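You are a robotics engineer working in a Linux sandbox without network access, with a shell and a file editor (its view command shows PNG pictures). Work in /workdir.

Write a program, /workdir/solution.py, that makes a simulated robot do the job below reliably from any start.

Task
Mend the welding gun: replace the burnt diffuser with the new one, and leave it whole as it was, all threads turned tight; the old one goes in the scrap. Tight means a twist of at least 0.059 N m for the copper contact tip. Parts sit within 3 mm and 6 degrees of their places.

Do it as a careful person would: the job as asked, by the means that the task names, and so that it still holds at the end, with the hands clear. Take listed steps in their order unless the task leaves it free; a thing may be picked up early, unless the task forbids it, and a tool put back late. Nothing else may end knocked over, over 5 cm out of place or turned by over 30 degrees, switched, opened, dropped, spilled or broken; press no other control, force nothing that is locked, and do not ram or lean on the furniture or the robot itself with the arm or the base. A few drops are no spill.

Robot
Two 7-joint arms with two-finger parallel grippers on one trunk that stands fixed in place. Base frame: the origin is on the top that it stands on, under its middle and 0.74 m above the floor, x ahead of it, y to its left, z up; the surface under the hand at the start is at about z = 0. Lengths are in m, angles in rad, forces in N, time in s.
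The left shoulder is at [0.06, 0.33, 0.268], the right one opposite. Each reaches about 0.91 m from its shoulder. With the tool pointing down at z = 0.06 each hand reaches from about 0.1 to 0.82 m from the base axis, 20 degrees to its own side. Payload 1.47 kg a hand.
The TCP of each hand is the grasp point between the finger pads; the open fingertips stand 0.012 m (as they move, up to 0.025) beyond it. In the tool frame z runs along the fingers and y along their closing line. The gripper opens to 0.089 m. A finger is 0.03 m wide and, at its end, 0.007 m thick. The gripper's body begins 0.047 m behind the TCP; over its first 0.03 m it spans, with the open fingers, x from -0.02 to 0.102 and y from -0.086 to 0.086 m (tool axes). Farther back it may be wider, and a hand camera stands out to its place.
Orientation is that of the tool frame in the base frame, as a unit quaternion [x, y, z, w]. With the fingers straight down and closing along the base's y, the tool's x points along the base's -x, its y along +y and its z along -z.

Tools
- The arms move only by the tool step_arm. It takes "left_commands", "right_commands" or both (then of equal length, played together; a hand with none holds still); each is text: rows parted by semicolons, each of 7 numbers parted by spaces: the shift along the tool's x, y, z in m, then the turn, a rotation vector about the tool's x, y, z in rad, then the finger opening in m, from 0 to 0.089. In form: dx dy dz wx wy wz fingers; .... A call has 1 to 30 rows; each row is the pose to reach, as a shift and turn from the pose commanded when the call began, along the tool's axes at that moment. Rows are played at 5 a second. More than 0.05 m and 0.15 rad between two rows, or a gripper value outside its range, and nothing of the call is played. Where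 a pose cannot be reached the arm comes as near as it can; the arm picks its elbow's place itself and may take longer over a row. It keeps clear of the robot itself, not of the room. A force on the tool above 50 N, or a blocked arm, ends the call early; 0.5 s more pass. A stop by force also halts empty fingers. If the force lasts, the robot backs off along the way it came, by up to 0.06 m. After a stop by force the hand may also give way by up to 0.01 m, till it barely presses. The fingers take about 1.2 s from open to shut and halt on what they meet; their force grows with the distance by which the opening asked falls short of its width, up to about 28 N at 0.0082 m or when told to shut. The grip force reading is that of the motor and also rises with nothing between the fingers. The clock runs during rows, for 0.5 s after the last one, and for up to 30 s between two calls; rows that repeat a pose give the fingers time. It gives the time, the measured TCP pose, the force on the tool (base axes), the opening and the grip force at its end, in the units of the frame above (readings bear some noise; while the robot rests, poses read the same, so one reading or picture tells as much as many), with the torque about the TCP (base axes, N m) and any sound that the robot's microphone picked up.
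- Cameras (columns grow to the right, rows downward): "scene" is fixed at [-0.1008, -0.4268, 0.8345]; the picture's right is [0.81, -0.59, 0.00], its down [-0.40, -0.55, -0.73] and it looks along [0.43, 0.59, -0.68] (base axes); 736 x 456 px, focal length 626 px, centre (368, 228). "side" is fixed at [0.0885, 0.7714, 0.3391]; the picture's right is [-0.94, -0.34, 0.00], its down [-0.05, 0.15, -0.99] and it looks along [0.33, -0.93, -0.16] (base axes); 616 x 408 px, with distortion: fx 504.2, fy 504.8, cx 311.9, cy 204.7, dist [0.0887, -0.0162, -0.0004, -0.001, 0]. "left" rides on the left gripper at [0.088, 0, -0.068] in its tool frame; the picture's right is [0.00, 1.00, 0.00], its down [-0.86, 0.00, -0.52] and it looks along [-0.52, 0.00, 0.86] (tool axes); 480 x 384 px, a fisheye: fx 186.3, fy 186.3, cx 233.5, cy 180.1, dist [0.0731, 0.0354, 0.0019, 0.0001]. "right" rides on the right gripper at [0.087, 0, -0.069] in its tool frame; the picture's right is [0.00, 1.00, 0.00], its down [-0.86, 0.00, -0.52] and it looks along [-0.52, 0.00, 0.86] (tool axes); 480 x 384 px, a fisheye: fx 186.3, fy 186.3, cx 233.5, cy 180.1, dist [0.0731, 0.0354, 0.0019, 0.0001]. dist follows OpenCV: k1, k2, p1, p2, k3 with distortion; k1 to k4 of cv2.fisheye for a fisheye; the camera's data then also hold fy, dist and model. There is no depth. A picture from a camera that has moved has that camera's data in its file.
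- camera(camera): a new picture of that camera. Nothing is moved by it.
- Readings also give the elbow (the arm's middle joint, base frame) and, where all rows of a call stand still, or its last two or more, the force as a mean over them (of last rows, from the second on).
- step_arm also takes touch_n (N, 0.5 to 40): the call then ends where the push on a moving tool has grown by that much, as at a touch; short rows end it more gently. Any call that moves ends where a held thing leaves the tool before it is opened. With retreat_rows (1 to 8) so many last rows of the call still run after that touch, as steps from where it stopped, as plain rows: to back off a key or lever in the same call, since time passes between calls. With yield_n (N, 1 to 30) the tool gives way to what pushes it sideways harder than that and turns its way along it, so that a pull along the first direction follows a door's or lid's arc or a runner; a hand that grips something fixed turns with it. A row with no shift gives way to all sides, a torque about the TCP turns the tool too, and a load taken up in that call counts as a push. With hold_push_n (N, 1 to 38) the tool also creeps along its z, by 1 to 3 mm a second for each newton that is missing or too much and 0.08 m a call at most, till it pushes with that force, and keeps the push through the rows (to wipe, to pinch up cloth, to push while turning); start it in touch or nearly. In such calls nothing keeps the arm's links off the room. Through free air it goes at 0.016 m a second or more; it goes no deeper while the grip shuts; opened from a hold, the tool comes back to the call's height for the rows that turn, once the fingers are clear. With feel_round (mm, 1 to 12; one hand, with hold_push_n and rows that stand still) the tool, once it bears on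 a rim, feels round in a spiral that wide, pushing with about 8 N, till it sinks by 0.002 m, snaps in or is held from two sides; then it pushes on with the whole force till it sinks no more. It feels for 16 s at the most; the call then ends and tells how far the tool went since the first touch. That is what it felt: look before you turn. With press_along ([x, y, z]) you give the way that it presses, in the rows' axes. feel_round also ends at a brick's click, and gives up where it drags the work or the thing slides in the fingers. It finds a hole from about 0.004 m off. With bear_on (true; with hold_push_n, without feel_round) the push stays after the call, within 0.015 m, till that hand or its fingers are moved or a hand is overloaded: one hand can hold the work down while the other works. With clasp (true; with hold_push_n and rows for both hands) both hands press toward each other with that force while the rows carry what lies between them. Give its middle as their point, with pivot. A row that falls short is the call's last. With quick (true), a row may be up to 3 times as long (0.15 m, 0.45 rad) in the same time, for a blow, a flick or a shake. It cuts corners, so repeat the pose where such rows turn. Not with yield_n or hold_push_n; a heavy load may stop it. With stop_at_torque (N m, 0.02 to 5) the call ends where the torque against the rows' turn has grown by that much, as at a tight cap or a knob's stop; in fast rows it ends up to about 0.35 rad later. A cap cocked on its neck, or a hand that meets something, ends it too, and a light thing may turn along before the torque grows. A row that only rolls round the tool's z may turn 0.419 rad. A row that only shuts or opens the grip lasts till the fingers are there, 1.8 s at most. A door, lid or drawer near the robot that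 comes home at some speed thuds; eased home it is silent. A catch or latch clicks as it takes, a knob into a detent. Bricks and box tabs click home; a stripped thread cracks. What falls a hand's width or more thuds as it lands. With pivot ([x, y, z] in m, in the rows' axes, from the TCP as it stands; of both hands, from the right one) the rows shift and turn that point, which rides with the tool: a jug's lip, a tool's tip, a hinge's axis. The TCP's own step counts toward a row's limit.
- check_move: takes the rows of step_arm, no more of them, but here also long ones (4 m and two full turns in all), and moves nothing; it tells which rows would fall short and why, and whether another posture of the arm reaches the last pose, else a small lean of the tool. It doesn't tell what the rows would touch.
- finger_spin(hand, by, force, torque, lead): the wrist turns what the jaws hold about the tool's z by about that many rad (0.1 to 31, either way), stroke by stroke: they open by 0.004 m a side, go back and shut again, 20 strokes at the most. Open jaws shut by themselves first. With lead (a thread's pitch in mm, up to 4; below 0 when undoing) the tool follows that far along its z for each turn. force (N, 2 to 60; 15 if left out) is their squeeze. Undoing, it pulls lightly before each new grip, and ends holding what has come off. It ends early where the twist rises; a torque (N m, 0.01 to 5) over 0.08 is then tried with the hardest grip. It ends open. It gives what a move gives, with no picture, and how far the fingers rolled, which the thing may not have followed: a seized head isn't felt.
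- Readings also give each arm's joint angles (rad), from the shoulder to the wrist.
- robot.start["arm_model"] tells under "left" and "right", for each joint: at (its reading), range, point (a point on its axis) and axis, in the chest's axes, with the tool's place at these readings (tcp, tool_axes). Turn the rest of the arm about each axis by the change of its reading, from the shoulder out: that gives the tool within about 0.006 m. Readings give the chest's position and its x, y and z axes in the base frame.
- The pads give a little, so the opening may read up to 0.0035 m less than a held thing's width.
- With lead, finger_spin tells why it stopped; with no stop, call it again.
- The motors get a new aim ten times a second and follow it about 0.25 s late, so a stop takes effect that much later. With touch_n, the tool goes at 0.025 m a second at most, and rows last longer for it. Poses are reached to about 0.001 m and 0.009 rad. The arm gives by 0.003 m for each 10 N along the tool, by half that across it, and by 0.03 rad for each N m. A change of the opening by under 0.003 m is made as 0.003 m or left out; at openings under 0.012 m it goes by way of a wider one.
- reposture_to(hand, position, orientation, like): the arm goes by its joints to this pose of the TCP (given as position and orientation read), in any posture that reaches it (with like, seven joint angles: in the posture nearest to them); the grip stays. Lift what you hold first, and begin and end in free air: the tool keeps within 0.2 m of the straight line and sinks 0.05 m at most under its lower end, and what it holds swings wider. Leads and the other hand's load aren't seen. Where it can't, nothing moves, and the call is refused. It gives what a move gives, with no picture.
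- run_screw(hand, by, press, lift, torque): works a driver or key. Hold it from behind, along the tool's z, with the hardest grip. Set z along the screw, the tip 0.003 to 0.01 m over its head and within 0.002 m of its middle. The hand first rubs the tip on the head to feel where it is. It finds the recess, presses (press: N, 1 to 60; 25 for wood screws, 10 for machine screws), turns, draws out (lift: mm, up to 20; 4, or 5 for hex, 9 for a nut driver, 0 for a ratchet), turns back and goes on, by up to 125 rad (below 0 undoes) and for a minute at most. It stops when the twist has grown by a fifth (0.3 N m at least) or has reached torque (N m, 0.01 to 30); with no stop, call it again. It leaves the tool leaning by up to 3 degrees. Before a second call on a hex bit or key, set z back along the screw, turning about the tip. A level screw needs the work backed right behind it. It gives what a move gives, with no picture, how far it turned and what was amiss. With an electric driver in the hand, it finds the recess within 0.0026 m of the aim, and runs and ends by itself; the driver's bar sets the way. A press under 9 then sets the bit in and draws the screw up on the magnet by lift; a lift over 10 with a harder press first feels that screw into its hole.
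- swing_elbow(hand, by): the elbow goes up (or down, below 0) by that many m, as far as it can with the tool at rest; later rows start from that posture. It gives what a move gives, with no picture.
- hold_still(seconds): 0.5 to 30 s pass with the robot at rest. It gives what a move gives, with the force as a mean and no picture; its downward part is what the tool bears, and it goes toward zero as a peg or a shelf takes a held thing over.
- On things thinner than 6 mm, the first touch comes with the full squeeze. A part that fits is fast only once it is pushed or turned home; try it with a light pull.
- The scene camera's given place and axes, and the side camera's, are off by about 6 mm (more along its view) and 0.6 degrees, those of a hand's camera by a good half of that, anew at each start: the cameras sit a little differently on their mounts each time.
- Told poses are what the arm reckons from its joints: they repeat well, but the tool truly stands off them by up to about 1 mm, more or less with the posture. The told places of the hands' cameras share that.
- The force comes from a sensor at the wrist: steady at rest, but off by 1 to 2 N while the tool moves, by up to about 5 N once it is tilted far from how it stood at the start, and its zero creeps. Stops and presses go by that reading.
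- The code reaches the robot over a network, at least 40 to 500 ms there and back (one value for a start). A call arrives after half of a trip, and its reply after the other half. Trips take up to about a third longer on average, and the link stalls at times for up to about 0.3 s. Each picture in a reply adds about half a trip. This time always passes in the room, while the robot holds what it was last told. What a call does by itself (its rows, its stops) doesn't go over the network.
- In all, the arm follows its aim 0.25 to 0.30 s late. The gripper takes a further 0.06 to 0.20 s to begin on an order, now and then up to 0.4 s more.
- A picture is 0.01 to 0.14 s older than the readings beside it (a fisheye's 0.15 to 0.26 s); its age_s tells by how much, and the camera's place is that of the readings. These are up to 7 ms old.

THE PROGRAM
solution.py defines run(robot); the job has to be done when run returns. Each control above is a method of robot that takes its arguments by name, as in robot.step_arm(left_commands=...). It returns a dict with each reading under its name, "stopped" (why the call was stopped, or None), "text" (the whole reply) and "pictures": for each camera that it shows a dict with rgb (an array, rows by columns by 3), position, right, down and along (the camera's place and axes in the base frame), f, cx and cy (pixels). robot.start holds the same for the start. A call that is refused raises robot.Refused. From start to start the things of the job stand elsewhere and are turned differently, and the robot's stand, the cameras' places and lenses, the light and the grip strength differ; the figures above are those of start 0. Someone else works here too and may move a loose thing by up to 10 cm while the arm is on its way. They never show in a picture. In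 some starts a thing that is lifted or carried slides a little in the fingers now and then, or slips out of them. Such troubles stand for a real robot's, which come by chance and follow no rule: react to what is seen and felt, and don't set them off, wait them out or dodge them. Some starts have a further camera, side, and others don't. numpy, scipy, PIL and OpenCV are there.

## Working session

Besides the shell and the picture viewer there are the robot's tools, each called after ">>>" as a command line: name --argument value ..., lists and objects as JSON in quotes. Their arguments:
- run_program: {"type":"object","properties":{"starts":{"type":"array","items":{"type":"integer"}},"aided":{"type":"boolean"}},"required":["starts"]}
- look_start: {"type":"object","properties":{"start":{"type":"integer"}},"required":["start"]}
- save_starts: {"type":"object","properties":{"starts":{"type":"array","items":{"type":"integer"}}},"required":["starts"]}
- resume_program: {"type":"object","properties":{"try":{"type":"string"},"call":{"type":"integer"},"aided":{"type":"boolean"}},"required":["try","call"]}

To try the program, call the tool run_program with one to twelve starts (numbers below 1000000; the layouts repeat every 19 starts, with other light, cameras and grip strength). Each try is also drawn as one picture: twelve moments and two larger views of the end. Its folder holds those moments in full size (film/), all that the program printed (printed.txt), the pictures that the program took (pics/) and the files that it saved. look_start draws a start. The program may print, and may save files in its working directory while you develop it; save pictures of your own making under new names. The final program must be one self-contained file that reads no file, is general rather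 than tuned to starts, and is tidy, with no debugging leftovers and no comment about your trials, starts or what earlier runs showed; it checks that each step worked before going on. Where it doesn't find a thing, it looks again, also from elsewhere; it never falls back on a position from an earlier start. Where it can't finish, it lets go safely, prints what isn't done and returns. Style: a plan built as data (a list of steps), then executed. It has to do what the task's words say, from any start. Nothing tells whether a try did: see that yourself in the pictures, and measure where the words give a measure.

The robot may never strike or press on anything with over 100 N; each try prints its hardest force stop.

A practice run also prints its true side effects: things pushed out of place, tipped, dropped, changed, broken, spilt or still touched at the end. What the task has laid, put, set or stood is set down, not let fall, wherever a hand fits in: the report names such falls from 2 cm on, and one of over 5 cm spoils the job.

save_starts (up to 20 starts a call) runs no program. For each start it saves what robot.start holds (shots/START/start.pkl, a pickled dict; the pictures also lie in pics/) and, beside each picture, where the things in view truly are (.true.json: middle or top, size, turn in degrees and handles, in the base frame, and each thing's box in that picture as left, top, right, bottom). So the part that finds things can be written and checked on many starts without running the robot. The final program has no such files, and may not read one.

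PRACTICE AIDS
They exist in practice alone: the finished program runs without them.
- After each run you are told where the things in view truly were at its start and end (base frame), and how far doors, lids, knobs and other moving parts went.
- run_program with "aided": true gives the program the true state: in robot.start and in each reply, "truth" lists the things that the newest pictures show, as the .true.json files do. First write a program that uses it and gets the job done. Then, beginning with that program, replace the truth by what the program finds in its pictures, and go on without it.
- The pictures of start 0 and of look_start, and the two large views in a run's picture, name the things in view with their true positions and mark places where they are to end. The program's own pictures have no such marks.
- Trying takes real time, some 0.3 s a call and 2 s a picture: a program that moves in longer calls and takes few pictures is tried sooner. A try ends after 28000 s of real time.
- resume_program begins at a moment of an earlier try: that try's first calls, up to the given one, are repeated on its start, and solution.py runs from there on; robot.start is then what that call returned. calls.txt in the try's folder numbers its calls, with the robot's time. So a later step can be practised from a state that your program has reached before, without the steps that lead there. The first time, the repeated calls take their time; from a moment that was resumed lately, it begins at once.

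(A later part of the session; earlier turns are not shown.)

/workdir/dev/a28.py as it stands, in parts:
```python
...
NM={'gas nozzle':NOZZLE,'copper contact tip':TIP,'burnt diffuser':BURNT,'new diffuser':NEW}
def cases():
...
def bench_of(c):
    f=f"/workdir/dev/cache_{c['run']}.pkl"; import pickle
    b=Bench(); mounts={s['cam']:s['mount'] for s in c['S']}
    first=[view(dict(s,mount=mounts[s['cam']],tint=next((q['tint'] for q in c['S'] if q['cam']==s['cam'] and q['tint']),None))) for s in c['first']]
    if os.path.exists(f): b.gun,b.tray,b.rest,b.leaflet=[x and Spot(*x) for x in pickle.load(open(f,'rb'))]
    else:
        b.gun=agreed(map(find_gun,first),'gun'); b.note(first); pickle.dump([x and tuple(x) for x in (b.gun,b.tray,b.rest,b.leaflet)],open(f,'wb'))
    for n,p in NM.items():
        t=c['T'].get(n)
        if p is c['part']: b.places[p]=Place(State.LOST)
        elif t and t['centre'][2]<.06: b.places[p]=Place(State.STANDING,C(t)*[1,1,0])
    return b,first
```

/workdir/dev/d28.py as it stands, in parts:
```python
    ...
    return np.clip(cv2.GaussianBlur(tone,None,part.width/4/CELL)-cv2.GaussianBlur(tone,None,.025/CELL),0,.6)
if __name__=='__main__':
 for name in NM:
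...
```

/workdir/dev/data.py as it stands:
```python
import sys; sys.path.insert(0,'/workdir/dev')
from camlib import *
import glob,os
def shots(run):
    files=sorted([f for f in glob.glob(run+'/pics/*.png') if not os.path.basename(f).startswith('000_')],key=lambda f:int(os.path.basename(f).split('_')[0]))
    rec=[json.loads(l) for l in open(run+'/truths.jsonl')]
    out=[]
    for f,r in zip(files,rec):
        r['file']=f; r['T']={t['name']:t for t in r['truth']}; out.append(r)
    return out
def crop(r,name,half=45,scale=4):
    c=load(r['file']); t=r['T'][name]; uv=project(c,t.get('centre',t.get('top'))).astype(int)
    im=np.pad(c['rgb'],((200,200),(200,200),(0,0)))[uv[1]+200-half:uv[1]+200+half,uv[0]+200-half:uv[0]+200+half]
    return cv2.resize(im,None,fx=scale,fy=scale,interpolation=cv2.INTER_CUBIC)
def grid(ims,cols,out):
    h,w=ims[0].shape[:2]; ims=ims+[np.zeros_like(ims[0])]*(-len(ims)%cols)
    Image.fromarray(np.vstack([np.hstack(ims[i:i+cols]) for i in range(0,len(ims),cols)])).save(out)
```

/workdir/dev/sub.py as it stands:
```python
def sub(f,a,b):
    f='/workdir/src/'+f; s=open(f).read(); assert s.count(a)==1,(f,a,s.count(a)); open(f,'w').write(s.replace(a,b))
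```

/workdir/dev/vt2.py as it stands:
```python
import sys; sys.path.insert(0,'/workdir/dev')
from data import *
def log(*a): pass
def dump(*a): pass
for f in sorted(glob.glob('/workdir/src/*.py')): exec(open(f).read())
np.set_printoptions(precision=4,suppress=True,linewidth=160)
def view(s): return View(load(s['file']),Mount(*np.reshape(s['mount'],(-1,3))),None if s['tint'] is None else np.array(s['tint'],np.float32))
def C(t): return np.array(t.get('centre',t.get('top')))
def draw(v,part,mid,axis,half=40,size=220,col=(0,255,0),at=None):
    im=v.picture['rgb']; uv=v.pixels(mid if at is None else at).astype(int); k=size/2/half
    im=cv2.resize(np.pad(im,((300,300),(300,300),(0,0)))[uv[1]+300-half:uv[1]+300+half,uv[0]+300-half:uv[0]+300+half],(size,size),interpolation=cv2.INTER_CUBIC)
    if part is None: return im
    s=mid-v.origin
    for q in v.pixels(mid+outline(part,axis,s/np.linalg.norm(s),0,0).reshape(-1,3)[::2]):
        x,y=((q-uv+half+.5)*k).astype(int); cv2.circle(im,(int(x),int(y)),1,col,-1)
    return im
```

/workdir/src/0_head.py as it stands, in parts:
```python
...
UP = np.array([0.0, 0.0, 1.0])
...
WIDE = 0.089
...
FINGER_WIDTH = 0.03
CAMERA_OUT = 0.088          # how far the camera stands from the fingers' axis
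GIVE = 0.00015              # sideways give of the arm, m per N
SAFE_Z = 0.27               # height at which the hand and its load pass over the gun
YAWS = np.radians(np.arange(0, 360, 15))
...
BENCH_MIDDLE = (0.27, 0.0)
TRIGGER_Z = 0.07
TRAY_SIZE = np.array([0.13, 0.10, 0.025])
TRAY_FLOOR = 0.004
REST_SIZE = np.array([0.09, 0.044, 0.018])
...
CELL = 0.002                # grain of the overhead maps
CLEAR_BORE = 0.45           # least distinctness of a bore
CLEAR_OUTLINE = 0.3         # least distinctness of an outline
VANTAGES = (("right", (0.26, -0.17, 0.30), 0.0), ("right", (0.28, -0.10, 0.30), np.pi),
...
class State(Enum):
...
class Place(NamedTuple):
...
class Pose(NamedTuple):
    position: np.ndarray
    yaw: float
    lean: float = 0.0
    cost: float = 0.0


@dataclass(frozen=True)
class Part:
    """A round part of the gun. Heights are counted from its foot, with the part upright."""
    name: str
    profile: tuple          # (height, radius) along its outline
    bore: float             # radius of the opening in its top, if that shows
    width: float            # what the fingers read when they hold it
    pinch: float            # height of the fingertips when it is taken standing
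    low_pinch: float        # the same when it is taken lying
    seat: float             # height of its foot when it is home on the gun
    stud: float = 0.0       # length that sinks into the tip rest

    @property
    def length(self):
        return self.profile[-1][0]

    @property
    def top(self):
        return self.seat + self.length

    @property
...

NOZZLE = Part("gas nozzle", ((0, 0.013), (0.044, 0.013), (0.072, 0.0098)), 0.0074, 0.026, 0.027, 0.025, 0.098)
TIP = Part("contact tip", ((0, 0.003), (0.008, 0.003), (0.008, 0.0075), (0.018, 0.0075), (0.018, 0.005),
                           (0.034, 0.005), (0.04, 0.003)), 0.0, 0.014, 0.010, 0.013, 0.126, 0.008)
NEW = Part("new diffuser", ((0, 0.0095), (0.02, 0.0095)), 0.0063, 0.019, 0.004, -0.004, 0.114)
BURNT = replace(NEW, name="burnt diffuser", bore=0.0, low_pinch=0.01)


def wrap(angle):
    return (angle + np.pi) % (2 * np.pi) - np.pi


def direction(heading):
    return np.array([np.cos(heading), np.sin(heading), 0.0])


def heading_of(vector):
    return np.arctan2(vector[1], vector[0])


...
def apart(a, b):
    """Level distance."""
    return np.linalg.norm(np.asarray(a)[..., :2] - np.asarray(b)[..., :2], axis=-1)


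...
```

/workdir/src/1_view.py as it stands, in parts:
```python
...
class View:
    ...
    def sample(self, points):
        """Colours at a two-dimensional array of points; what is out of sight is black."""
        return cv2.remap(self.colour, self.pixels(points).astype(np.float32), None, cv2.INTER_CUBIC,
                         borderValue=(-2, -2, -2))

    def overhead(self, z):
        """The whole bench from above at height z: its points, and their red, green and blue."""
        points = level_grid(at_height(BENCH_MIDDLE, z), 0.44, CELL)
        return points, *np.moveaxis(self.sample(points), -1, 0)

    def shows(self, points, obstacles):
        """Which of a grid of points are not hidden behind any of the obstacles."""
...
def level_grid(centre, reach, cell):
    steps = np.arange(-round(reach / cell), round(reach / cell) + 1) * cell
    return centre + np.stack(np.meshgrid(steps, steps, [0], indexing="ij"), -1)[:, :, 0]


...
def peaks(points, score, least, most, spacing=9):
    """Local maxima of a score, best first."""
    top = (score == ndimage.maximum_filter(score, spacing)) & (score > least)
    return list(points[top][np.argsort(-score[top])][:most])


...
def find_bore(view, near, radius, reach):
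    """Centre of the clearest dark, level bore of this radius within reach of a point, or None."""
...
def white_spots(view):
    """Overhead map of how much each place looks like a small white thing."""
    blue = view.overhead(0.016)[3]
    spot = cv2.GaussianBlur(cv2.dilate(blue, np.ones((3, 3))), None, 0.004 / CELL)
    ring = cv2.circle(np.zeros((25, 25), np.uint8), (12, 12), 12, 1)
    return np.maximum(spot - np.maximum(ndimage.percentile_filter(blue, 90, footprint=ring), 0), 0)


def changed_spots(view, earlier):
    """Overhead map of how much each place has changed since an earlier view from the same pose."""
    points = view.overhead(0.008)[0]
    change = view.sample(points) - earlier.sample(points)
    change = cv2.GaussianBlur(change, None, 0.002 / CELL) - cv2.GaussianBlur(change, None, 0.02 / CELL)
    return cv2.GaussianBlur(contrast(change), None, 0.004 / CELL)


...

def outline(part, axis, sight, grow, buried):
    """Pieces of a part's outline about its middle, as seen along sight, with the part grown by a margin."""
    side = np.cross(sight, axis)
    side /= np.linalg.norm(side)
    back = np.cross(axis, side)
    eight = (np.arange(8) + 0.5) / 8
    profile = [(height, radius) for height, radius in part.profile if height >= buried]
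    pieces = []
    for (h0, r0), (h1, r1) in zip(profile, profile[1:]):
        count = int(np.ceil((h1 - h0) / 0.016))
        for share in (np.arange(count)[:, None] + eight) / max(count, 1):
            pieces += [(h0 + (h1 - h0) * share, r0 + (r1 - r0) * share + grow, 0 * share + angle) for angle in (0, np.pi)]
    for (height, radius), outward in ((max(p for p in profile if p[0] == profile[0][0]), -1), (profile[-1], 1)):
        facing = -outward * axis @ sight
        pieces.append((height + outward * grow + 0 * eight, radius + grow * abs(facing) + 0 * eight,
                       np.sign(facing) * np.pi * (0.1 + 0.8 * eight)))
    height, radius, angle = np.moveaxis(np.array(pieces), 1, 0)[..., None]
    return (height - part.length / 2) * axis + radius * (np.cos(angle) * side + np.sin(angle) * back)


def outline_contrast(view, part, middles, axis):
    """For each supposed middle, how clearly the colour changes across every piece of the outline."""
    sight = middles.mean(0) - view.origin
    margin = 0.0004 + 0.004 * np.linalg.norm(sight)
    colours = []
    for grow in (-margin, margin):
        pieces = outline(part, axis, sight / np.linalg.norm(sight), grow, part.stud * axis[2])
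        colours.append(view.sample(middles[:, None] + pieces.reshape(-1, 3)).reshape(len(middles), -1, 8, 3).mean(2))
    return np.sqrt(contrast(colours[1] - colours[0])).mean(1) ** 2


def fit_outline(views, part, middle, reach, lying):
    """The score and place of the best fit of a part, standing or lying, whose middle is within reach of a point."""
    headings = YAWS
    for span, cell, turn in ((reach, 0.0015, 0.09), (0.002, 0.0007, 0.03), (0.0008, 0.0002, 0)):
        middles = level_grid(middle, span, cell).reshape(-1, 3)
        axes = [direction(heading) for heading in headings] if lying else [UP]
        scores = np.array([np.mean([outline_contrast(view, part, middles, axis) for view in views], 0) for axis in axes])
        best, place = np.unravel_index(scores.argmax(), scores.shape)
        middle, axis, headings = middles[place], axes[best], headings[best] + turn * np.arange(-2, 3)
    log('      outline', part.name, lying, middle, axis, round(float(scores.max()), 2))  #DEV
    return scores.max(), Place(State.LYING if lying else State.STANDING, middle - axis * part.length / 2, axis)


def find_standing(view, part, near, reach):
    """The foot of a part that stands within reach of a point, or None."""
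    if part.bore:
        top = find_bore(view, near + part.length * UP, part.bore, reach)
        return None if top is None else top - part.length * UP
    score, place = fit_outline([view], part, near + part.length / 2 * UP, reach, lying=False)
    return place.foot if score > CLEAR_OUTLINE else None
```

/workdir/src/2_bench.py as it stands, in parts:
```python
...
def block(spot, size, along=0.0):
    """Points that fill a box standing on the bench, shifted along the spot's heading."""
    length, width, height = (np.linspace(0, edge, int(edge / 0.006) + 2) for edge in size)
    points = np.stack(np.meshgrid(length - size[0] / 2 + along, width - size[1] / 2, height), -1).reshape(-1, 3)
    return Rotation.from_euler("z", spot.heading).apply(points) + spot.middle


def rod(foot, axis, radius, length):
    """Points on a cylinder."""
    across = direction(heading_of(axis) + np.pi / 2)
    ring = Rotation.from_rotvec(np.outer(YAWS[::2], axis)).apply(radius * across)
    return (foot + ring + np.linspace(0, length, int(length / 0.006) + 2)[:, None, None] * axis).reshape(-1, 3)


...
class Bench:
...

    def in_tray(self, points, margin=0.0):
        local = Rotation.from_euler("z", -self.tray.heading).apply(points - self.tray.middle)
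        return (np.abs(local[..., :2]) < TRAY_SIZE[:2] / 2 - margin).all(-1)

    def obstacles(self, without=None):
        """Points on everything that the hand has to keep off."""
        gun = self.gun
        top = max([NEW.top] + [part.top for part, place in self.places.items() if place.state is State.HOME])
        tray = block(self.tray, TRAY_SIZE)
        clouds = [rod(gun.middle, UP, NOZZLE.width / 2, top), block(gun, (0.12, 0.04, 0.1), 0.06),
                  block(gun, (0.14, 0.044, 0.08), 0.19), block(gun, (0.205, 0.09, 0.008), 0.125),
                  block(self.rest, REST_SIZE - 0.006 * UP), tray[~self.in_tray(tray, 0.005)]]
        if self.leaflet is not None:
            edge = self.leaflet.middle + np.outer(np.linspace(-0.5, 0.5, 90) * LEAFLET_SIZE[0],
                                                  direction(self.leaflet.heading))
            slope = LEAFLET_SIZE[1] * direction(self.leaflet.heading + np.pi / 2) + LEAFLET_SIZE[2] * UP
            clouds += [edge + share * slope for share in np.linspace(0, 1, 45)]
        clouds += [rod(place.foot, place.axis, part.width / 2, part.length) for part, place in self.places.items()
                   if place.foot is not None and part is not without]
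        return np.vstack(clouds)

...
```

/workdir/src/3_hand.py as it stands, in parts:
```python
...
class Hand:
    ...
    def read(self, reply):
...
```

```bash
cd /workdir; cp -r src dev/src_v1; cat > dev/p1.py <<'EOF'
import sys; sys.path.insert(0,'/workdir/dev')
from sub import sub
# ---- head
sub('0_head.py','''CAMERA_OUT = 0.088          # how far the camera stands from the fingers' axis
''','''CAMERA = np.array([0.088, 0.0, -0.068])     # its place in the tool frame
''')
sub('0_head.py','''TRIGGER_Z = 0.07
''','''TRIGGER_Z = 0.07
PLATE_SIZE, PLATE_SHIFT = np.array([0.205, 0.09, 0.006]), 0.125     # the gun's base, from the nozzle toward the handle
''')
sub('0_head.py','CLEAR_OUTLINE = 0.3 ','CLEAR_OUTLINE = 0.4 ')
sub('0_head.py','''    lean: float = 0.0
    cost: float = 0.0

''','''    lean: float = 0.0
    opening: float = WIDE
    cost: float = 0.0

''')
sub('0_head.py','''    bore: float             # radius''','''    tone: tuple             # weights of red, green and blue by which it stands out from the bench
    bore: float             # radius''')
sub('0_head.py','''    stud: float = 0.0       # length that sinks into the tip rest
''','''    stud: float = 0.0       # length that sinks into the tip rest
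    droop: float = 0.0      # angle by which its top end dips when it lies
''')
sub('0_head.py','''NOZZLE = Part("gas nozzle", ((0, 0.013), (0.044, 0.013), (0.072, 0.0098)), 0.0074, 0.026, 0.027, 0.025, 0.098)
TIP = Part("contact tip", ((0, 0.003), (0.008, 0.003), (0.008, 0.0075), (0.018, 0.0075), (0.018, 0.005),
                           (0.034, 0.005), (0.04, 0.003)), 0.0, 0.014, 0.010, 0.013, 0.126, 0.008)
NEW = Part("new diffuser", ((0, 0.0095), (0.02, 0.0095)), 0.0063, 0.019, 0.004, -0.004, 0.114)
BURNT = replace(NEW, name="burnt diffuser", bore=0.0, low_pinch=0.01)
''','''NOZZLE = Part("gas nozzle", profile=((0, 0.013), (0.044, 0.013), (0.072, 0.0098)),
              tone=(-2, 0, 2), bore=0.0074, width=0.026, pinch=0.027, low_pinch=0.025, seat=0.098)
TIP = Part("contact tip", profile=((0, 0.003), (0.008, 0.003), (0.008, 0.0075), (0.018, 0.0075), (0.018, 0.005),
                                   (0.034, 0.005), (0.04, 0.003)),
           tone=(2.5, -2.5, 0), bore=0.0, width=0.014, pinch=0.01, low_pinch=0.013, seat=0.126, stud=0.008, droop=0.12)
NEW = Part("new diffuser", profile=((0, 0.0095), (0.02, 0.0095)),
           tone=(-0.5, 0, 1.3), bore=0.0063, width=0.019, pinch=0.004, low_pinch=-0.004, seat=0.114)
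BURNT = replace(NEW, name="burnt diffuser", tone=(-1.5, 0, 0), bore=0.0)
''')
# ---- view
s=open('/workdir/src/1_view.py').read()
i=s.index('def changed_spots'); j=s.index('def outline(part')
s=s[:i]+'''def changed_spots(view, earlier, part):
    """Overhead map of how much each place has changed since an earlier view, above all toward a part's colour."""
    points = view.overhead(0.012)[0]
    change = view.sample(points) - earlier.sample(points)
    change = cv2.GaussianBlur(change, None, 0.002 / CELL) - cv2.GaussianBlur(change, None, 0.025 / CELL)
    change = 0.3 * np.linalg.norm(change, axis=-1) + np.maximum(change @ part.tone, 0)
    return np.tanh(cv2.GaussianBlur(change, None, part.width / 4 / CELL))


'''+s[j:]
i=s.index('def outline_contrast')
s=s[:i]+'''def outline_contrast(view, part, middles, axis):
    """For each supposed middle, how clearly the part's colour sets in all along the outline, from -1 to 1."""
    sight = middles.mean(0) - view.origin
    margin = 0.0006 + 0.005 * np.linalg.norm(sight)
    tones = []
    for grow in (-margin, margin):
        pieces = outline(part, axis, sight / np.linalg.norm(sight), grow, part.stud * (axis is UP))
        tone = view.sample(middles[:, None] + pieces.reshape(-1, 3)) @ np.float32(part.tone)
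        tones.append(tone.reshape(len(middles), -1, 8).mean(2))
    return np.tanh((tones[0] - tones[1]) / 0.4).mean(1)


def fit_outline(views, part, ground, lying):
    """The score and place of the best fit of a part that stands or lies on one of a grid of points."""
    middles, headings = ground + (part.width if lying else part.length) / 2 * UP, YAWS
    for span, cell, turn in ((0.002, 0.0007, 0.09), (0.0008, 0.0002, 0.03), (0, 1, 0)):
        middles = middles.reshape(-1, 3)
        axes = [np.cos(part.droop) * direction(h) - np.sin(part.droop) * UP for h in headings] if lying else [UP]
        scores = np.array([np.mean([outline_contrast(view, part, middles, axis) for view in views], 0) for axis in axes])
        best, place = np.unravel_index(scores.argmax(), scores.shape)
        middle, axis = middles[place], axes[best]
        middles, headings = level_grid(middle, span, cell), headings[best] + turn * np.arange(-2, 3)
    log('      outline', part.name, lying, middle, axis, round(float(scores.max()), 2))  #DEV
    return scores.max(), Place(State.LYING if lying else State.STANDING, middle - axis * part.length / 2, axis)


def find_standing(view, part, near, reach):
    """The foot of a part that stands within reach of a point, or None."""
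    if part.bore:
        top = find_bore(view, near + part.length * UP, part.bore, reach)
        return None if top is None else top - part.length * UP
    score, place = fit_outline([view], part, level_grid(near, reach, 0.0015), lying=False)
    return place.foot if score > CLEAR_OUTLINE else None

'''
open('/workdir/src/1_view.py','w').write(s)
# ---- bench
sub('2_bench.py','''def rod(foot''','''def over(spot, size, points, along=0.0):
    """Which of the points lie over such a box."""
    local = (points - spot.middle) @ Rotation.from_euler("z", spot.heading).as_matrix()
    return (np.abs(local[..., :2] - [along, 0]) < size[:2] / 2).all(-1)


def rod(foot''')
sub('2_bench.py','''    def in_tray(self, points, margin=0.0):
        local = Rotation.from_euler("z", -self.tray.heading).apply(points - self.tray.middle)
        return (np.abs(local[..., :2]) < TRAY_SIZE[:2] / 2 - margin).all(-1)
''','''    def in_tray(self, points, margin=0.0):
        return over(self.tray, TRAY_SIZE - 2 * margin, points)

    def ground(self, points, sunk=0.0):
        """The points moved onto what lies under them; on the tip rest they are sunk by so much."""
        heights = [TRAY_FLOOR * self.in_tray(points), (REST_SIZE[2] - sunk) * over(self.rest, REST_SIZE, points),
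                   PLATE_SIZE[2] * over(self.gun, PLATE_SIZE, points, PLATE_SHIFT)]
        return points * [1, 1, 0] + np.max(heights, 0)[..., None] * UP
''')
sub('2_bench.py','block(gun, (0.205, 0.09, 0.008), 0.125)','block(gun, PLATE_SIZE, PLATE_SHIFT)')
EOF
python3 dev/p1.py; cd dev; cat > e28.py <<'EOF'
from a28 import *
import time
def ident(b,views,part,p):
    g=level_grid(p,.012+part.length/3,.002)
    fits=[fit_outline(views,part,b.ground(g),True)]
    if not part.bore: fits.append(fit_outline(views,part,b.ground(g,part.stud),False))
    return max(fits,key=lambda f:f[0])
if __name__=='__main__':
  ims=[]; rnd=np.random.default_rng(0)
  for name in NM:
   row=[]
   for c in cases():
    if c['name']!=name or len(c['close'])<2: continue
    t=c['T'][name]; part=c['part']; views=[view(s) for s in c['close']]; t0=time.time(); b,first=bench_of(c)
    tv=[view(s) for s in c['tour']]; points=tv[0].overhead(.012)[0]
    obst=np.vstack([b.obstacles()]+[rod(np.array([.06,.33*m,0]),UP,r,.2) for m in(1,-1) for r in(.05,.06)])
    if part is not NEW: obst=obst[obst[:,2]>.03]
    like=sum((v.shows(points,obst)+.15)*(white_spots(v) if part is NEW else changed_spots(v,f,part)) for v,f in zip(tv,first))
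    pk=peaks(points,like,.05,8,spacing=25); val=lambda p:like[tuple(np.round((p-points[0,0])[:2]/CELL).astype(int))]
    rank=next((i for i,p in enumerate(pk) if apart(p,C(t))<.012+part.length/3),None)
    p=C(t) if rank is None else pk[rank]
    s,pl=ident(b,views,part,p); m=pl.foot+pl.axis*part.length/2; a=pl.axis
    other=[ident(b,views,q,p)[0] for q in NM.values() if q is not part]
    empty=[ident(b,views,part,p+.09*direction(h))[0] for h in (0,2,4)]
    print(c['run'],name[:6],'rk',rank,[round(float(val(p)),1) for p in pk[:3]],f"tilt{t['tilt']:4d} {pl.state.name[:2]} {s:.2f} err",((m-C(t))*1e3).round(0),f"hd {(np.degrees(heading_of(a))-t['yaw']+135)%90-45:.0f}",np.round(other,2),np.round(empty,2))
    row.append(draw(views[1],part,m,a,half=50 if part is NOZZLE else 36,size=130))
   ims+=row+[np.zeros_like(row[0])]*(12-len(row))
  grid(ims,12,'../view/e28.png')
EOF
time python3 e28.py
```

```text
58 gas no rk 0 [1.1, 1.0, 0.8] tilt   0 LY 0.24 err [-22. -12. -23.] hd 2 [0.22 0.7  0.24] [0.16 0.14 0.45]
59 gas no rk 0 [2.7, 0.6, 0.6] tilt  90 LY 0.56 err [ 1. -0.  0.] hd 3 [0.21 0.67 0.69] [0.1  0.4  0.06]
60 gas no rk 0 [2.8, 0.8, 0.7] tilt  90 LY 0.64 err [-2. -1.  0.] hd 0 [0.19 0.48 0.64] [0.29 0.23 0.32]
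61 gas no rk 0 [3.0, 0.5, 0.4] tilt  90 LY 0.56 err [ 1. -1.  0.] hd 2 [0.17 0.63 0.6 ] [0.31 0.45 0.35]
62 gas no rk 0 [2.8, 0.7, 0.6] tilt  90 LY 0.45 err [16. -5.  0.] hd -41 [0.27 0.7  0.55] [0.36 0.12 0.23]
63 gas no rk 0 [2.6, 0.7, 0.6] tilt  90 LY 0.64 err [-0. -0.  0.] hd -0 [0.16 0.48 0.45] [0.16 0.27 0.12]
64 gas no rk 0 [2.7, 0.5, 0.5] tilt  90 LY 0.65 err [-1. -1.  0.] hd 1 [0.28 0.67 0.71] [0.4  0.25 0.18]
65 gas no rk 0 [2.6, 2.5, 0.6] tilt  90 LY 0.30 err [-31.   3.   6.] hd 0 [0.21 0.48 0.58] [0.09 0.45 0.39]
66 gas no rk 0 [2.1, 2.1, 1.0] tilt  90 LY 0.50 err [2. 0. 0.] hd 1 [0.2  0.5  0.66] [0.21 0.22 0.23]
67 gas no rk 0 [2.6, 2.6, 0.6] tilt  90 LY 0.73 err [-0.  0.  0.] hd 1 [0.19 0.38 0.54] [0.06 0.18 0.42]
68 gas no rk 0 [2.9, 0.8, 0.6] tilt  90 LY 0.70 err [-0. -0.  0.] hd 1 [0.24 0.49 0.62] [0.21 0.4  0.23]
69 gas no rk 0 [2.0, 0.5, 0.4] tilt  90 LY 0.47 err [29.  9.  0.] hd 15 [0.3  0.55 0.37] [0.46 0.19 0.18]
58 copper rk None [0.8, 0.8, 0.7] tilt  77 LY 0.41 err [ 4. -7. -3.] hd 5 [0.56 0.67 0.74] [0.11 0.35 0.27]
59 copper rk 0 [3.0, 2.1, 1.1] tilt  97 LY 0.83 err [ 0.  0. -0.] hd 0 [0.26 0.47 0.38] [0.21 0.13 0.46]
60 copper rk 0 [3.0, 1.1, 0.8] tilt  97 LY 0.79 err [-1. -0. -0.] hd 5 [0.24 0.6  0.33] [0.2  0.3  0.38]
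61 copper rk 0 [2.2, 1.3, 0.9] tilt   0 ST 0.87 err [2. 0. 0.] hd 0 [0.34 0.41 0.51] [0.21 0.24 0.47]
62 copper rk 0 [3.4, 1.5, 1.1] tilt  77 LY 0.78 err [-0.  1. -3.] hd 0 [0.52 0.62 0.49] [0.16 0.28 0.33]
63 copper rk 0 [1.8, 1.3, 0.9] tilt   0 ST 0.82 err [3. 0. 0.] hd 0 [0.36 0.38 0.46] [0.16 0.28 0.42]
64 copper rk 0 [3.5, 1.3, 0.9] tilt  97 LY 0.82 err [-0. -0. -0.] hd 5 [0.35 0.66 0.5 ] [0.27 0.32 0.39]
65 copper rk 0 [2.0, 1.2, 0.7] tilt  14 ST 0.86 err [ 2. -6.  0.] hd -2 [0.47 0.53 0.45] [0.04 0.26 0.44]
66 copper rk 0 [2.6, 0.9, 0.9] tilt  97 LY 0.78 err [-0.  0. -0.] hd -6 [0.33 0.51 0.35] [0.28 0.16 0.27]
67 copper rk 0 [3.0, 1.0, 0.9] tilt 100 LY 0.83 err [-0.  0. -0.] hd -7 [0.2  0.45 0.33] [0.2  0.26 0.35]
68 copper rk 0 [1.9, 0.9, 0.8] tilt   0 ST 0.81 err [ 3. -2.  0.] hd -1 [0.34 0.52 0.42] [0.11 0.28 0.37]
69 copper rk 0 [2.9, 1.0, 0.8] tilt  97 LY 0.86 err [ 0.  1. -0.] hd -3 [0.36 0.4  0.33] [0.09 0.24 0.46]
58 burnt  rk 0 [3.0, 1.5, 1.2] tilt  90 LY 0.82 err [ 1. -0.  1.] hd 5 [0.24 0.3  0.26] [0.51 0.26 0.26]
59 burnt  rk 2 [4.2, 1.7, 1.2] tilt  90 LY 0.67 err [0. 0. 1.] hd -7 [0.28 0.28 0.29] [0.4  0.11 0.13]
60 burnt  rk 0 [3.4, 2.1, 2.1] tilt  90 LY 0.65 err [-1.  0.  1.] hd -4 [0.17 0.08 0.23] [0.3  0.07 0.53]
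61 burnt  rk 0 [3.8, 2.2, 2.0] tilt  90 LY 0.95 err [1. 0. 1.] hd 2 [0.12 0.16 0.33] [0.12 0.27 0.1 ]
62 burnt  rk 0 [3.5, 3.3, 3.1] tilt  90 LY 0.95 err [-1.  1.  1.] hd 1 [0.28 0.3  0.38] [0.67 0.22 0.2 ]
63 burnt  rk 0 [4.1, 2.6, 1.4] tilt   0 ST 0.86 err [0. 1. 0.] hd -2 [0.17 0.18 0.25] [0.58 0.09 0.15]
64 burnt  rk 1 [3.3, 3.2, 3.0] tilt 180 LY 0.81 err [-1.  1. -1.] hd 18 [0.71 0.16 0.25] [0.37 0.34 0.32]
65 burnt  rk 0 [4.0, 2.8, 1.4] tilt   0 LY 0.92 err [ 2. -1. -1.] hd -14 [0.49 0.25 0.51] [0.1  0.78 0.21]
66 burnt  rk 0 [4.2, 2.2, 1.9] tilt 180 ST 0.89 err [0. 0. 0.] hd -43 [0.26 0.25 0.35] [0.14 0.67 0.52]
67 burnt  rk 0 [3.8, 2.2, 2.1] tilt  90 LY 0.97 err [-1.  0.  1.] hd 3 [0.4  0.16 0.46] [0.32 0.23 0.58]
68 burnt  rk 0 [3.2, 2.0, 1.4] tilt 180 ST 0.95 err [1. 1. 0.] hd 1 [0.38 0.17 0.49] [0.17 0.76 0.28]
69 burnt  rk 0 [3.9, 2.5, 0.9] tilt  90 LY 0.98 err [0. 1. 1.] hd -1 [0.36 0.15 0.34] [0.38 0.37 0.68]
58 new di rk 3 [0.7, 0.7, 0.4] tilt  90 LY 0.93 err [0. 0. 1.] hd 1 [0.69 0.41 0.62] [0.2  0.4  0.08]
59 new di rk 0 [4.4, 1.4, 0.7] tilt  90 LY 0.98 err [-0. -0.  1.] hd 4 [0.46 0.27 0.62] [0.3  0.18 0.23]
60 new di rk 0 [2.3, 1.8, 1.0] tilt   0 LY 0.76 err [-2.  2. -1.] hd 22 [0.26 0.22 0.48] [0.09 0.15 0.22]
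61 new di rk 0 [2.2, 1.8, 0.8] tilt   0 LY 0.89 err [-0.  1. -1.] hd 31 [0.45 0.31 0.82] [0.61 0.36 0.23]
64 new di rk 0 [2.8, 2.7, 2.6] tilt   0 LY 0.79 err [ 0.  1. -1.] hd 21 [0.28 0.26 0.73] [0.17 0.24 0.14]
65 new di rk 3 [1.3, 0.9, 0.4] tilt  90 LY 0.96 err [1. 0. 1.] hd 0 [0.32 0.2  0.45] [0.08 0.09 0.29]
67 new di rk 0 [3.6, 1.1, 0.5] tilt  90 LY 0.87 err [-1.  1.  1.] hd -3 [0.31 0.24 0.41] [0.67 0.19 0.26]
68 new di rk 0 [3.5, 2.7, 2.4] tilt  90 LY 0.93 err [-0. -0.  1.] hd -5 [0.27 0.26 0.45] [0.43 0.17 0.18]
69 new di rk 1 [1.7, 1.2, 1.2] tilt  90 LY 0.95 err [-0.  1.  1.] hd 2 [0.38 0.31 0.63] [0.25 0.42 0.07]
real	2m28.105s
user	2m35.621s
sys	0m5.479s
```

```bash
cd /workdir/dev; cat > f28.py <<'EOF'
import a28,vt2
from a28 import *
def make(tone,inner,uns):
    def oc(view, part, middles, axis):
        sight = middles.mean(0) - view.origin
        margin = 0.0006 + 0.005 * np.linalg.norm(sight)
        cs = []
        for grow in (-max(margin,inner), margin):
            pieces = outline(part, axis, sight / np.linalg.norm(sight), grow, part.stud * (axis is UP))
            cs.append(view.sample(middles[:, None] + pieces.reshape(-1, 3)).reshape(len(middles), -1, 8,3).mean(2))
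        d=cs[0]-cs[1]
        return np.tanh((d@np.float32(tone)+uns*np.linalg.norm(d,axis=-1)) / 0.4).mean(1)
    return oc
cs=[(c,[view(s) for s in c['close']],bench_of(c)[0]) for c in cases() if c['name']=='gas nozzle' and c['run'] not in('58',)]
for v in (((-2,0,2),.003,0),((-2,0,2),0,.3),((-2,0,2),.003,.3),((-1.6,0,2),.003,0),((-2,0,2),.005,.2)):
    vt2.outline_contrast=make(*v); o=[]; e=[]
    for c,views,b in cs:
        t=c['T']['gas nozzle']; p=C(t)+[.01,.01,0]
        s,pl=fit_outline(views,NOZZLE,b.ground(level_grid(p,.036,.003)),True); m=pl.foot+pl.axis*.036
        o.append(f"{s:.2f}/{apart(m,C(t))*1e3:.0f}/{np.degrees(wrap(heading_of(pl.axis)-np.radians(t['yaw']-90))):.0f}")
        e.append(fit_outline(views,NOZZLE,b.ground(level_grid(p+.1*direction(2 if c['run'] in '61 62 63 64' else 0),.036,.003)),True)[0])
    print(v,*o,np.round(e,2))
EOF
time python3 f28.py
```

```text
((-2, 0, 2), 0.003, 0) 0.77/2/-2 0.77/1/-180 0.73/1/4 0.61/2/-4 0.75/1/2 0.78/1/-0 0.34/37/-180 0.62/4/179 0.84/0/1 0.83/1/1 0.54/39/-164 [0.08 0.37 0.54 0.13 0.39 0.14 0.19 0.1  0.12 0.25 0.3 ]
((-2, 0, 2), 0, 0.3) 0.71/1/-177 0.72/4/2 0.63/1/175 0.72/1/-3 0.73/2/176 0.78/1/1 0.54/2/0 0.66/1/-1 0.85/0/1 0.83/0/1 0.60/32/15 [0.22 0.43 0.55 0.17 0.43 0.21 0.24 0.19 0.23 0.3  0.37]
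((-2, 0, 2), 0.003, 0.3) 0.90/2/-2 0.88/1/-180 0.86/1/4 0.90/1/179 0.88/0/-0 0.90/1/1 0.64/3/0 0.73/4/-179 0.93/0/1 0.92/0/1 0.61/27/11 [0.23 0.54 0.63 0.22 0.5  0.22 0.27 0.21 0.28 0.32 0.39]
((-1.6, 0, 2), 0.003, 0) 0.86/2/-2 0.82/2/-180 0.81/1/4 0.72/2/-2 0.83/1/-0 0.84/1/-0 0.58/3/0 0.66/4/-179 0.89/0/1 0.87/0/1 0.47/31/10 [0.05 0.37 0.51 0.12 0.41 0.17 0.24 0.18 0.22 0.19 0.26]
((-2, 0, 2), 0.005, 0.2) 0.92/1/-2 0.91/0/-180 0.91/1/4 0.93/1/179 0.91/1/2 0.93/1/-0 0.67/2/0 0.78/7/-179 0.95/0/1 0.95/1/1 0.60/38/-159 [0.24 0.56 0.64 0.25 0.54 0.23 0.34 0.17 0.25 0.4  0.39]
real	1m11.431s
user	1m1.737s
sys	0m9.772s
```

```bash
cd /workdir/dev; cat > f28.py <<'EOF'
import a28,vt2,pickle
from a28 import *
def oc(view, part, middles, axis,inner,outer,tone,uns,sc):
        sight = middles.mean(0) - view.origin
        cs = []
        for grow in (-inner, outer):
            pieces = outline(part, axis, sight / np.linalg.norm(sight), grow, part.stud * (axis is UP))
            cs.append(view.sample(middles[:, None] + pieces.reshape(-1, 3)).reshape(len(middles), -1, 8,3).mean(2))
        d=cs[0]-cs[1]
        return np.tanh((d@np.float32(tone)+uns*np.linalg.norm(d,axis=-1)) / sc).mean(1)
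cs=[(c,[view(s) for s in c['close']],bench_of(c)[0]) for c in cases() if c['name']=='gas nozzle' and c['run'] not in('58',)]
ims=[]
for v in ((.0015,.0015,(-2,0,2),.3,.4),(.001,.001,(-2,0,2),.3,.4),(.001,.001,(-2,0,2),1,1.),(.001,.001,(-2,0,2),0,1.),(.001,.001,(0,0,0),1,.4),(.0007,.0007,(-2,0,2),.5,.4)):
    o=[]
    for c,views,b in cs:
        t=c['T']['gas nozzle']; g=level_grid(C(t),.002,.0004).reshape(-1,3); h=np.radians(t['yaw']-90)
        sc=[max(np.mean([oc(w,NOZZLE,g,direction(h+k+e),*v) for w in views],0).max() for e in(-.03,0,.03)) for k in(0,np.pi)]
        o.append(f'{sc[0]-sc[1]:6.2f}')
    print(*o,v)
for k in (0,1):
  for c,views,b in cs:
    t=c['T']['gas nozzle']; ims.append(draw(views[k],NOZZLE,C(t),direction(np.radians(t['yaw']-90)),half=50,size=140))
grid(ims,11,'../view/f28.png')
EOF
time python3 f28.py
```

```text
  0.10  -0.06   0.11  -0.08   0.08   0.11   0.12   0.04   0.12   0.11   0.05 (0.0015, 0.0015, (-2, 0, 2), 0.3, 0.4)
  0.11  -0.07   0.09  -0.10   0.11   0.13   0.13   0.06   0.14   0.11   0.08 (0.001, 0.001, (-2, 0, 2), 0.3, 0.4)
  0.09  -0.04   0.07  -0.09   0.11   0.11   0.11   0.04   0.11   0.08   0.07 (0.001, 0.001, (-2, 0, 2), 1, 1.0)
  0.05  -0.04   0.05  -0.05   0.05   0.06   0.04   0.03   0.07   0.06   0.01 (0.001, 0.001, (-2, 0, 2), 0, 1.0)
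  0.07  -0.02   0.08   0.00   0.11   0.08   0.11   0.04   0.11   0.06   0.05 (0.001, 0.001, (0, 0, 0), 1, 0.4)
  0.11  -0.06   0.10  -0.10   0.12   0.14   0.14   0.06   0.14   0.11   0.08 (0.0007, 0.0007, (-2, 0, 2), 0.5, 0.4)
real	0m3.242s
user	0m3.349s
sys	0m0.083s
```

View /workdir/view/f28.png

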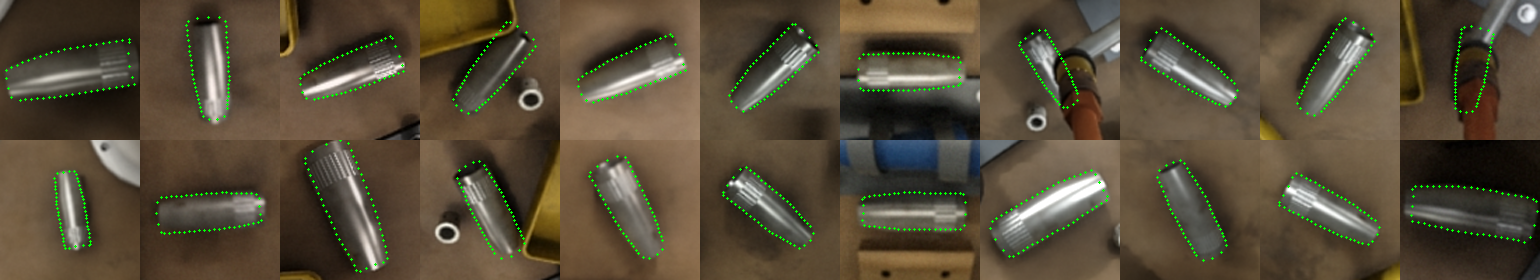

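```bash
cd /workdir; cat > dev/p2.py <<'EOF'
import sys; sys.path.insert(0,'/workdir/dev')
from sub import sub
s=open('/workdir/src/1_view.py').read()
i=s.index('def outline_contrast'); j=s.index('def find_standing')
s=s[:i]+'''def outline_contrast(view, part, middles, axis, inset):
    """For each supposed middle, how clearly the part's colour sets in all along the outline, from -1 to 1."""
    sight = middles.mean(0) - view.origin
    margin = 0.0004 + 0.004 * np.linalg.norm(sight)
    colours = []
    for grow in (-max(margin, inset), margin):
        pieces = outline(part, axis, sight / np.linalg.norm(sight), grow, part.stud * (axis is UP))
        colours.append(view.sample(middles[:, None] + pieces.reshape(-1, 3)).reshape(len(middles), -1, 8, 3).mean(2))
    return np.tanh(toward(part, colours[0] - colours[1]) / 0.4).mean(1)


def fit_outline(views, part, ground, lying):
    """The score and place of the best fit of a part that stands or lies on one of a grid of points."""
    def best(middles, headings, inset):
        middles = middles.reshape(-1, 3)
        axes = [np.cos(part.droop) * direction(h) - np.sin(part.droop) * UP for h in headings] if lying else [UP]
        scores = np.mean([[outline_contrast(view, part, middles, axis, inset) for axis in axes] for view in views], 0)
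        turn, place = np.unravel_index(scores.argmax(), scores.shape)
        return scores.max(), middles[place], axes[turn]

    _, middle, axis = best(ground + (part.width if lying else part.length) / 2 * UP, YAWS, part.width / 8)
    for span, cell, turn in ((0.0035, 0.0007, 0.08), (0.0008, 0.0002, 0.025)):
        headings = [heading_of(axis) + end + turn * k for end in (0, np.pi) for k in range(-2, 3)]
        _, middle, axis = best(level_grid(middle, span, cell), headings, 0)
    score = best(middle, [heading_of(axis)], part.width / 8)[0]
    log('      outline', part.name, lying, middle, axis, round(float(score), 2))  #DEV
    return score, Place(State.LYING if lying else State.STANDING, middle - axis * part.length / 2, axis)


'''+s[j:]
s=s.replace('''    change = 0.3 * np.linalg.norm(change, axis=-1) + np.maximum(change @ part.tone, 0)
    return np.tanh(cv2.GaussianBlur(change, None, part.width / 4 / CELL))
''','''    return np.tanh(cv2.GaussianBlur(np.maximum(toward(part, change), 0), None, part.width / 4 / CELL))


def toward(part, change):
    """How well a change of colour would be explained by the part."""
    return change @ np.float32(part.tone) + 0.25 * np.linalg.norm(change, axis=-1)
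''')
open('/workdir/src/1_view.py','w').write(s)
EOF
python3 dev/p2.py; cd dev; time python3 e28.py | cut -c1-130
```

```text
58 gas no rk 0 [1.0, 0.9, 0.7] tilt   0 LY 0.40 err [-22. -11. -23.] hd -2 [0.54 0.72 0.35] [0.28 0.3  0.56]
59 gas no rk 0 [2.6, 0.5, 0.5] tilt  90 LY 0.88 err [0. 1. 0.] hd -1 [0.32 0.76 0.81] [0.23 0.56 0.13]
60 gas no rk 0 [2.7, 0.7, 0.6] tilt  90 LY 0.84 err [-3. -1.  0.] hd -0 [0.35 0.56 0.81] [0.5  0.32 0.39]
61 gas no rk 0 [2.8, 0.5, 0.4] tilt  90 LY 0.84 err [ 1. -0.  0.] hd 2 [0.36 0.83 0.76] [0.47 0.57 0.43]
62 gas no rk 0 [2.7, 0.7, 0.6] tilt  90 LY 0.88 err [-1. -1.  0.] hd -0 [0.45 0.77 0.62] [0.41 0.21 0.36]
63 gas no rk 0 [2.5, 0.6, 0.5] tilt  90 LY 0.84 err [0. 0. 0.] hd -1 [0.32 0.61 0.61] [0.3  0.41 0.21]
64 gas no rk 0 [2.6, 0.4, 0.4] tilt  90 LY 0.88 err [-0. -1.  0.] hd 1 [0.39 0.7  0.81] [0.49 0.38 0.27]
65 gas no rk 0 [2.5, 2.4, 0.6] tilt  90 LY 0.60 err [2. 0. 0.] hd -0 [0.37 0.66 0.73] [0.2  0.54 0.53]
66 gas no rk 0 [2.0, 2.0, 0.9] tilt  90 LY 0.71 err [1. 1. 0.] hd -0 [0.41 0.57 0.79] [0.2  0.33 0.41]
67 gas no rk 0 [2.5, 2.5, 0.5] tilt  90 LY 0.92 err [-0. -0.  0.] hd -0 [0.29 0.42 0.62] [0.2  0.25 0.7 ]
68 gas no rk 0 [2.8, 0.7, 0.5] tilt  90 LY 0.91 err [-0. -0.  0.] hd 1 [0.31 0.6  0.77] [0.27 0.51 0.4 ]
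69 gas no rk 0 [1.9, 0.5, 0.4] tilt  90 LY 0.57 err [30.  9.  0.] hd 12 [0.52 0.61 0.5 ] [0.53 0.24 0.26]
58 copper rk None [0.7, 0.7, 0.6] tilt  77 LY 0.50 err [ 2. -9. -3.] hd -1 [0.71 0.74 0.74] [0.24 0.63 0.57]
59 copper rk 0 [3.0, 1.4, 0.9] tilt  97 LY 0.88 err [ 1.  0. -0.] hd -0 [0.35 0.55 0.46] [0.33 0.25 0.54]
60 copper rk 0 [2.9, 0.8, 0.7] tilt  97 LY 0.86 err [ 0. -0. -0.] hd 6 [0.33 0.72 0.38] [0.32 0.36 0.38]
61 copper rk 0 [2.1, 0.8, 0.7] tilt   0 ST 0.92 err [1. 0. 0.] hd 0 [0.47 0.59 0.46] [0.31 0.36 0.58]
62 copper rk 0 [3.3, 1.3, 1.0] tilt  77 LY 0.81 err [-0.  1. -3.] hd 1 [0.55 0.7  0.69] [0.44 0.53 0.36]
63 copper rk 0 [1.7, 1.1, 0.8] tilt   0 ST 0.88 err [-0.  0.  0.] hd 0 [0.5  0.55 0.54] [0.31 0.35 0.47]
64 copper rk 0 [3.3, 1.0, 0.5] tilt  97 LY 0.88 err [-0.  1. -0.] hd 7 [0.53 0.74 0.58] [0.33 0.39 0.52]
65 copper rk 0 [2.0, 0.9, 0.6] tilt  14 ST 0.90 err [ 2. -6.  0.] hd -2 [0.52 0.68 0.55] [0.2  0.46 0.45]
66 copper rk 0 [2.5, 0.6, 0.6] tilt  97 LY 0.82 err [-0. -0. -0.] hd -5 [0.39 0.72 0.46] [0.39 0.23 0.4 ]
67 copper rk 0 [2.9, 0.9, 0.8] tilt 100 LY 0.87 err [-0.  1. -0.] hd -8 [0.3  0.59 0.41] [0.29 0.35 0.44]
68 copper rk 0 [1.8, 0.8, 0.6] tilt   0 ST 0.85 err [ 3. -1.  0.] hd -1 [0.53 0.55 0.52] [0.23 0.35 0.42]
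69 copper rk 0 [2.8, 0.7, 0.7] tilt  97 LY 0.90 err [ 0.  1. -0.] hd -4 [0.43 0.44 0.47] [0.13 0.48 0.52]
58 burnt  rk 0 [2.9, 1.4, 1.1] tilt  90 LY 0.79 err [1. 0. 1.] hd 5 [0.41 0.45 0.33] [0.51 0.26 0.3 ]
59 burnt  rk 2 [4.1, 1.6, 1.1] tilt  90 LY 0.56 err [1. 0. 1.] hd -2 [0.41 0.35 0.4 ] [0.51 0.14 0.2 ]
60 burnt  rk 0 [3.4, 2.0, 2.0] tilt  90 LY 0.68 err [-1.  0.  1.] hd -2 [0.22 0.2  0.3 ] [0.38 0.12 0.62]
61 burnt  rk 0 [3.7, 2.1, 1.9] tilt  90 LY 0.96 err [1. 0. 1.] hd 1 [0.23 0.29 0.38] [0.16 0.26 0.13]
62 burnt  rk 0 [3.4, 3.3, 3.0] tilt  90 LY 0.97 err [-1.  1.  1.] hd 1 [0.47 0.51 0.53] [0.69 0.31 0.26]
63 burnt  rk 0 [4.0, 2.6, 1.3] tilt   0 ST 0.93 err [-0.  1.  0.] hd -2 [0.28 0.47 0.31] [0.64 0.12 0.18]
64 burnt  rk 1 [3.1, 3.1, 2.9] tilt 180 LY 0.85 err [ 3. -1. -1.] hd -13 [0.88 0.35 0.36] [0.41 0.38 0.44]
65 burnt  rk 0 [3.9, 2.6, 1.3] tilt   0 LY 0.98 err [ 2. -1. -1.] hd -13 [0.65 0.52 0.6 ] [0.15 0.89 0.26]
66 burnt  rk 0 [4.1, 2.2, 1.8] tilt 180 LY 0.96 err [ 0. -1. -1.] hd 1 [0.37 0.55 0.46] [0.19 0.73 0.64]
67 burnt  rk 0 [3.8, 2.1, 2.1] tilt  90 LY 0.98 err [-1.  1.  1.] hd 2 [0.47 0.35 0.61] [0.45 0.28 0.66]
68 burnt  rk 0 [3.1, 1.9, 1.4] tilt 180 LY 0.98 err [ 1.  1. -1.] hd -35 [0.58 0.42 0.57] [0.25 0.83 0.33]
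69 burnt  rk 0 [3.8, 2.5, 0.8] tilt  90 LY 0.99 err [0. 1. 1.] hd -1 [0.54 0.35 0.45] [0.38 0.43 0.78]
58 new di rk 3 [0.7, 0.7, 0.4] tilt  90 LY 0.98 err [0. 0. 1.] hd -0 [0.55 0.81 0.66] [ 0.14  0.43 -0.12]
59 new di rk 0 [4.4, 1.4, 0.7] tilt  90 LY 0.99 err [ 0. -1.  1.] hd -1 [0.53 0.51 0.67] [0.4  0.17 0.25]
60 new di rk 0 [2.3, 1.8, 1.0] tilt   0 LY 0.83 err [-2.  2. -1.] hd 39 [0.36 0.32 0.52] [0.11 0.16 0.26]
61 new di rk 0 [2.2, 1.8, 0.8] tilt   0 LY 0.93 err [ 0.  1. -1.] hd 19 [0.74 0.64 0.91] [0.65 0.21 0.29]
64 new di rk 0 [2.8, 2.7, 2.6] tilt   0 LY 0.82 err [ 0.  1. -1.] hd 21 [0.47 0.68 0.76] [0.16 0.41 0.22]
65 new di rk 3 [1.3, 0.9, 0.4] tilt  90 LY 0.99 err [1. 0. 1.] hd 0 [0.44 0.36 0.49] [0.11 0.12 0.35]
67 new di rk 0 [3.6, 1.1, 0.5] tilt  90 LY 0.91 err [-1.  1.  1.] hd -2 [0.44 0.37 0.5 ] [0.77 0.23 0.3 ]
68 new di rk 0 [3.5, 2.7, 2.4] tilt  90 LY 0.98 err [-0. -0.  1.] hd -3 [0.45 0.45 0.5 ] [0.49 0.18 0.22]
69 new di rk 1 [1.7, 1.2, 1.2] tilt  90 LY 0.99 err [-0.  1.  1.] hd 2 [0.54 0.43 0.72] [0.3  0.46 0.1 ]
real	3m30.169s
user	3m29.907s
sys	0m6.577s
```

```bash
cd /workdir/dev; cat > g28.py <<'EOF'
from vt2 import *
R={TIP:[],BURNT:[]}
for r in sorted(glob.glob('/workdir/runs/02[457]_*')+glob.glob('/workdir/runs/030_*')):
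    for s in shots(r):
        if s['tag']!='still_stands': continue
        for n,p in (('copper contact tip',TIP),('burnt diffuser',BURNT)):
            t=s['T'].get(n)
            if t and apart(C(t),s['tcp'])<.012 and t['centre'][2]<.05 and t['tilt']<10:
                v=view(s); foot=C(t)-p.length/2*UP
                sc,pl=fit_outline([v],p,level_grid(foot+[.002,.002,0],.01,.0015),False)
                away=foot+.02*np.array(s['R'])[:,0]*[1,1,0]
                f=fit_outline([v],p,level_grid(away,.008,.0015),False)[0]
                R[p].append((sc,apart(pl.foot,foot)*1e3,f,s['tcp'][2]))
for p,a in R.items():
    a=np.array(a)
    for low in (0,1):
        b=a[(a[:,3]<.07)==low]
        if len(b): print(p.name,low,len(b),'score',np.percentile(b[:,0],[0,5,50]).round(2),'err',np.percentile(b[:,1],[50,95,100]).round(1),'false',np.percentile(b[:,2],[50,95,100]).round(2))
EOF
python3 g28.py
```

```text
contact tip 0 47 score [0.89 0.9  0.97] err [1.3 3.6 5.2] false [0.74 0.83 0.85]
contact tip 1 23 score [0.93 0.93 0.97] err [1.3 1.8 2.2] false [0.76 0.82 0.83]
burnt diffuser 0 23 score [0.93 0.98 1.  ] err [1.2 1.8 2.8] false [0.7  0.98 1.  ]
```

```bash
cd /workdir/dev; cat > g28.py <<'EOF'
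import vt2
from vt2 import *
D=[]
for r in sorted(glob.glob('/workdir/runs/02[457]_*')+glob.glob('/workdir/runs/030_*')):
    for s in shots(r):
        t=s['T'].get('copper contact tip')
        if s['tag']=='still_stands' and t and apart(C(t),s['tcp'])<.012 and t['centre'][2]<.05 and t['tilt']<10: D.append((s,view(s),C(t)-.02*UP))
def rep(name,f):
    a=np.array([(*(np.array(s['R']).T@(f(v,foot+[.002,.002,0])-foot))[:2]*1e3,s['tcp'][2]) for s,v,foot in D])
    for low in (0,1):
        b=a[(a[:,2]<.07)==low]; print(name,low,'mean',b[:,:2].mean(0).round(1),'sd',b[:,:2].std(0).round(1),'max',np.abs(b[:,:2]).max(0).round(1))
new=lambda v,p: fit_outline([v],TIP,level_grid(p,.01,.0015),False)[1].foot
rep('new',new)
for u in (.6,1.5):
    vt2.toward=lambda part,c: c@np.float32(part.tone)*.3+u*np.linalg.norm(c,axis=-1)
    rep(f'u{u}',new)
old={}; 
for f in ('0_head','1_view'): exec(open(f'src_v1/{f}.py').read(),old)
old['log']=log
rep('old',lambda v,p: old['fit_outline']([v],old['TIP'],p+.02*UP,.01,False)[1].foot)
EOF
python3 g28.py
```

```text
new 0 mean [0.2 0.1] sd [1.7 0.8] max [5.2 1.9]
new 1 mean [-0.2  0.1] sd [1.  0.7] max [2.2 1.8]
u0.6 0 mean [0.4 0.1] sd [1.7 0.9] max [5.2 1.8]
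u0.6 1 mean [0.3 0. ] sd [1.1 0.8] max [2.1 1.8]
u1.5 0 mean [-0.   0.2] sd [1.6 1. ] max [5.2 1.9]
u1.5 1 mean [0.2 0. ] sd [1.2 0.8] max [2.3 2.3]
old 0 mean [-0.2  0.2] sd [1.4 0.8] max [5.3 2. ]
old 1 mean [0.3 0. ] sd [1.  0.8] max [1.8 1.7]
```

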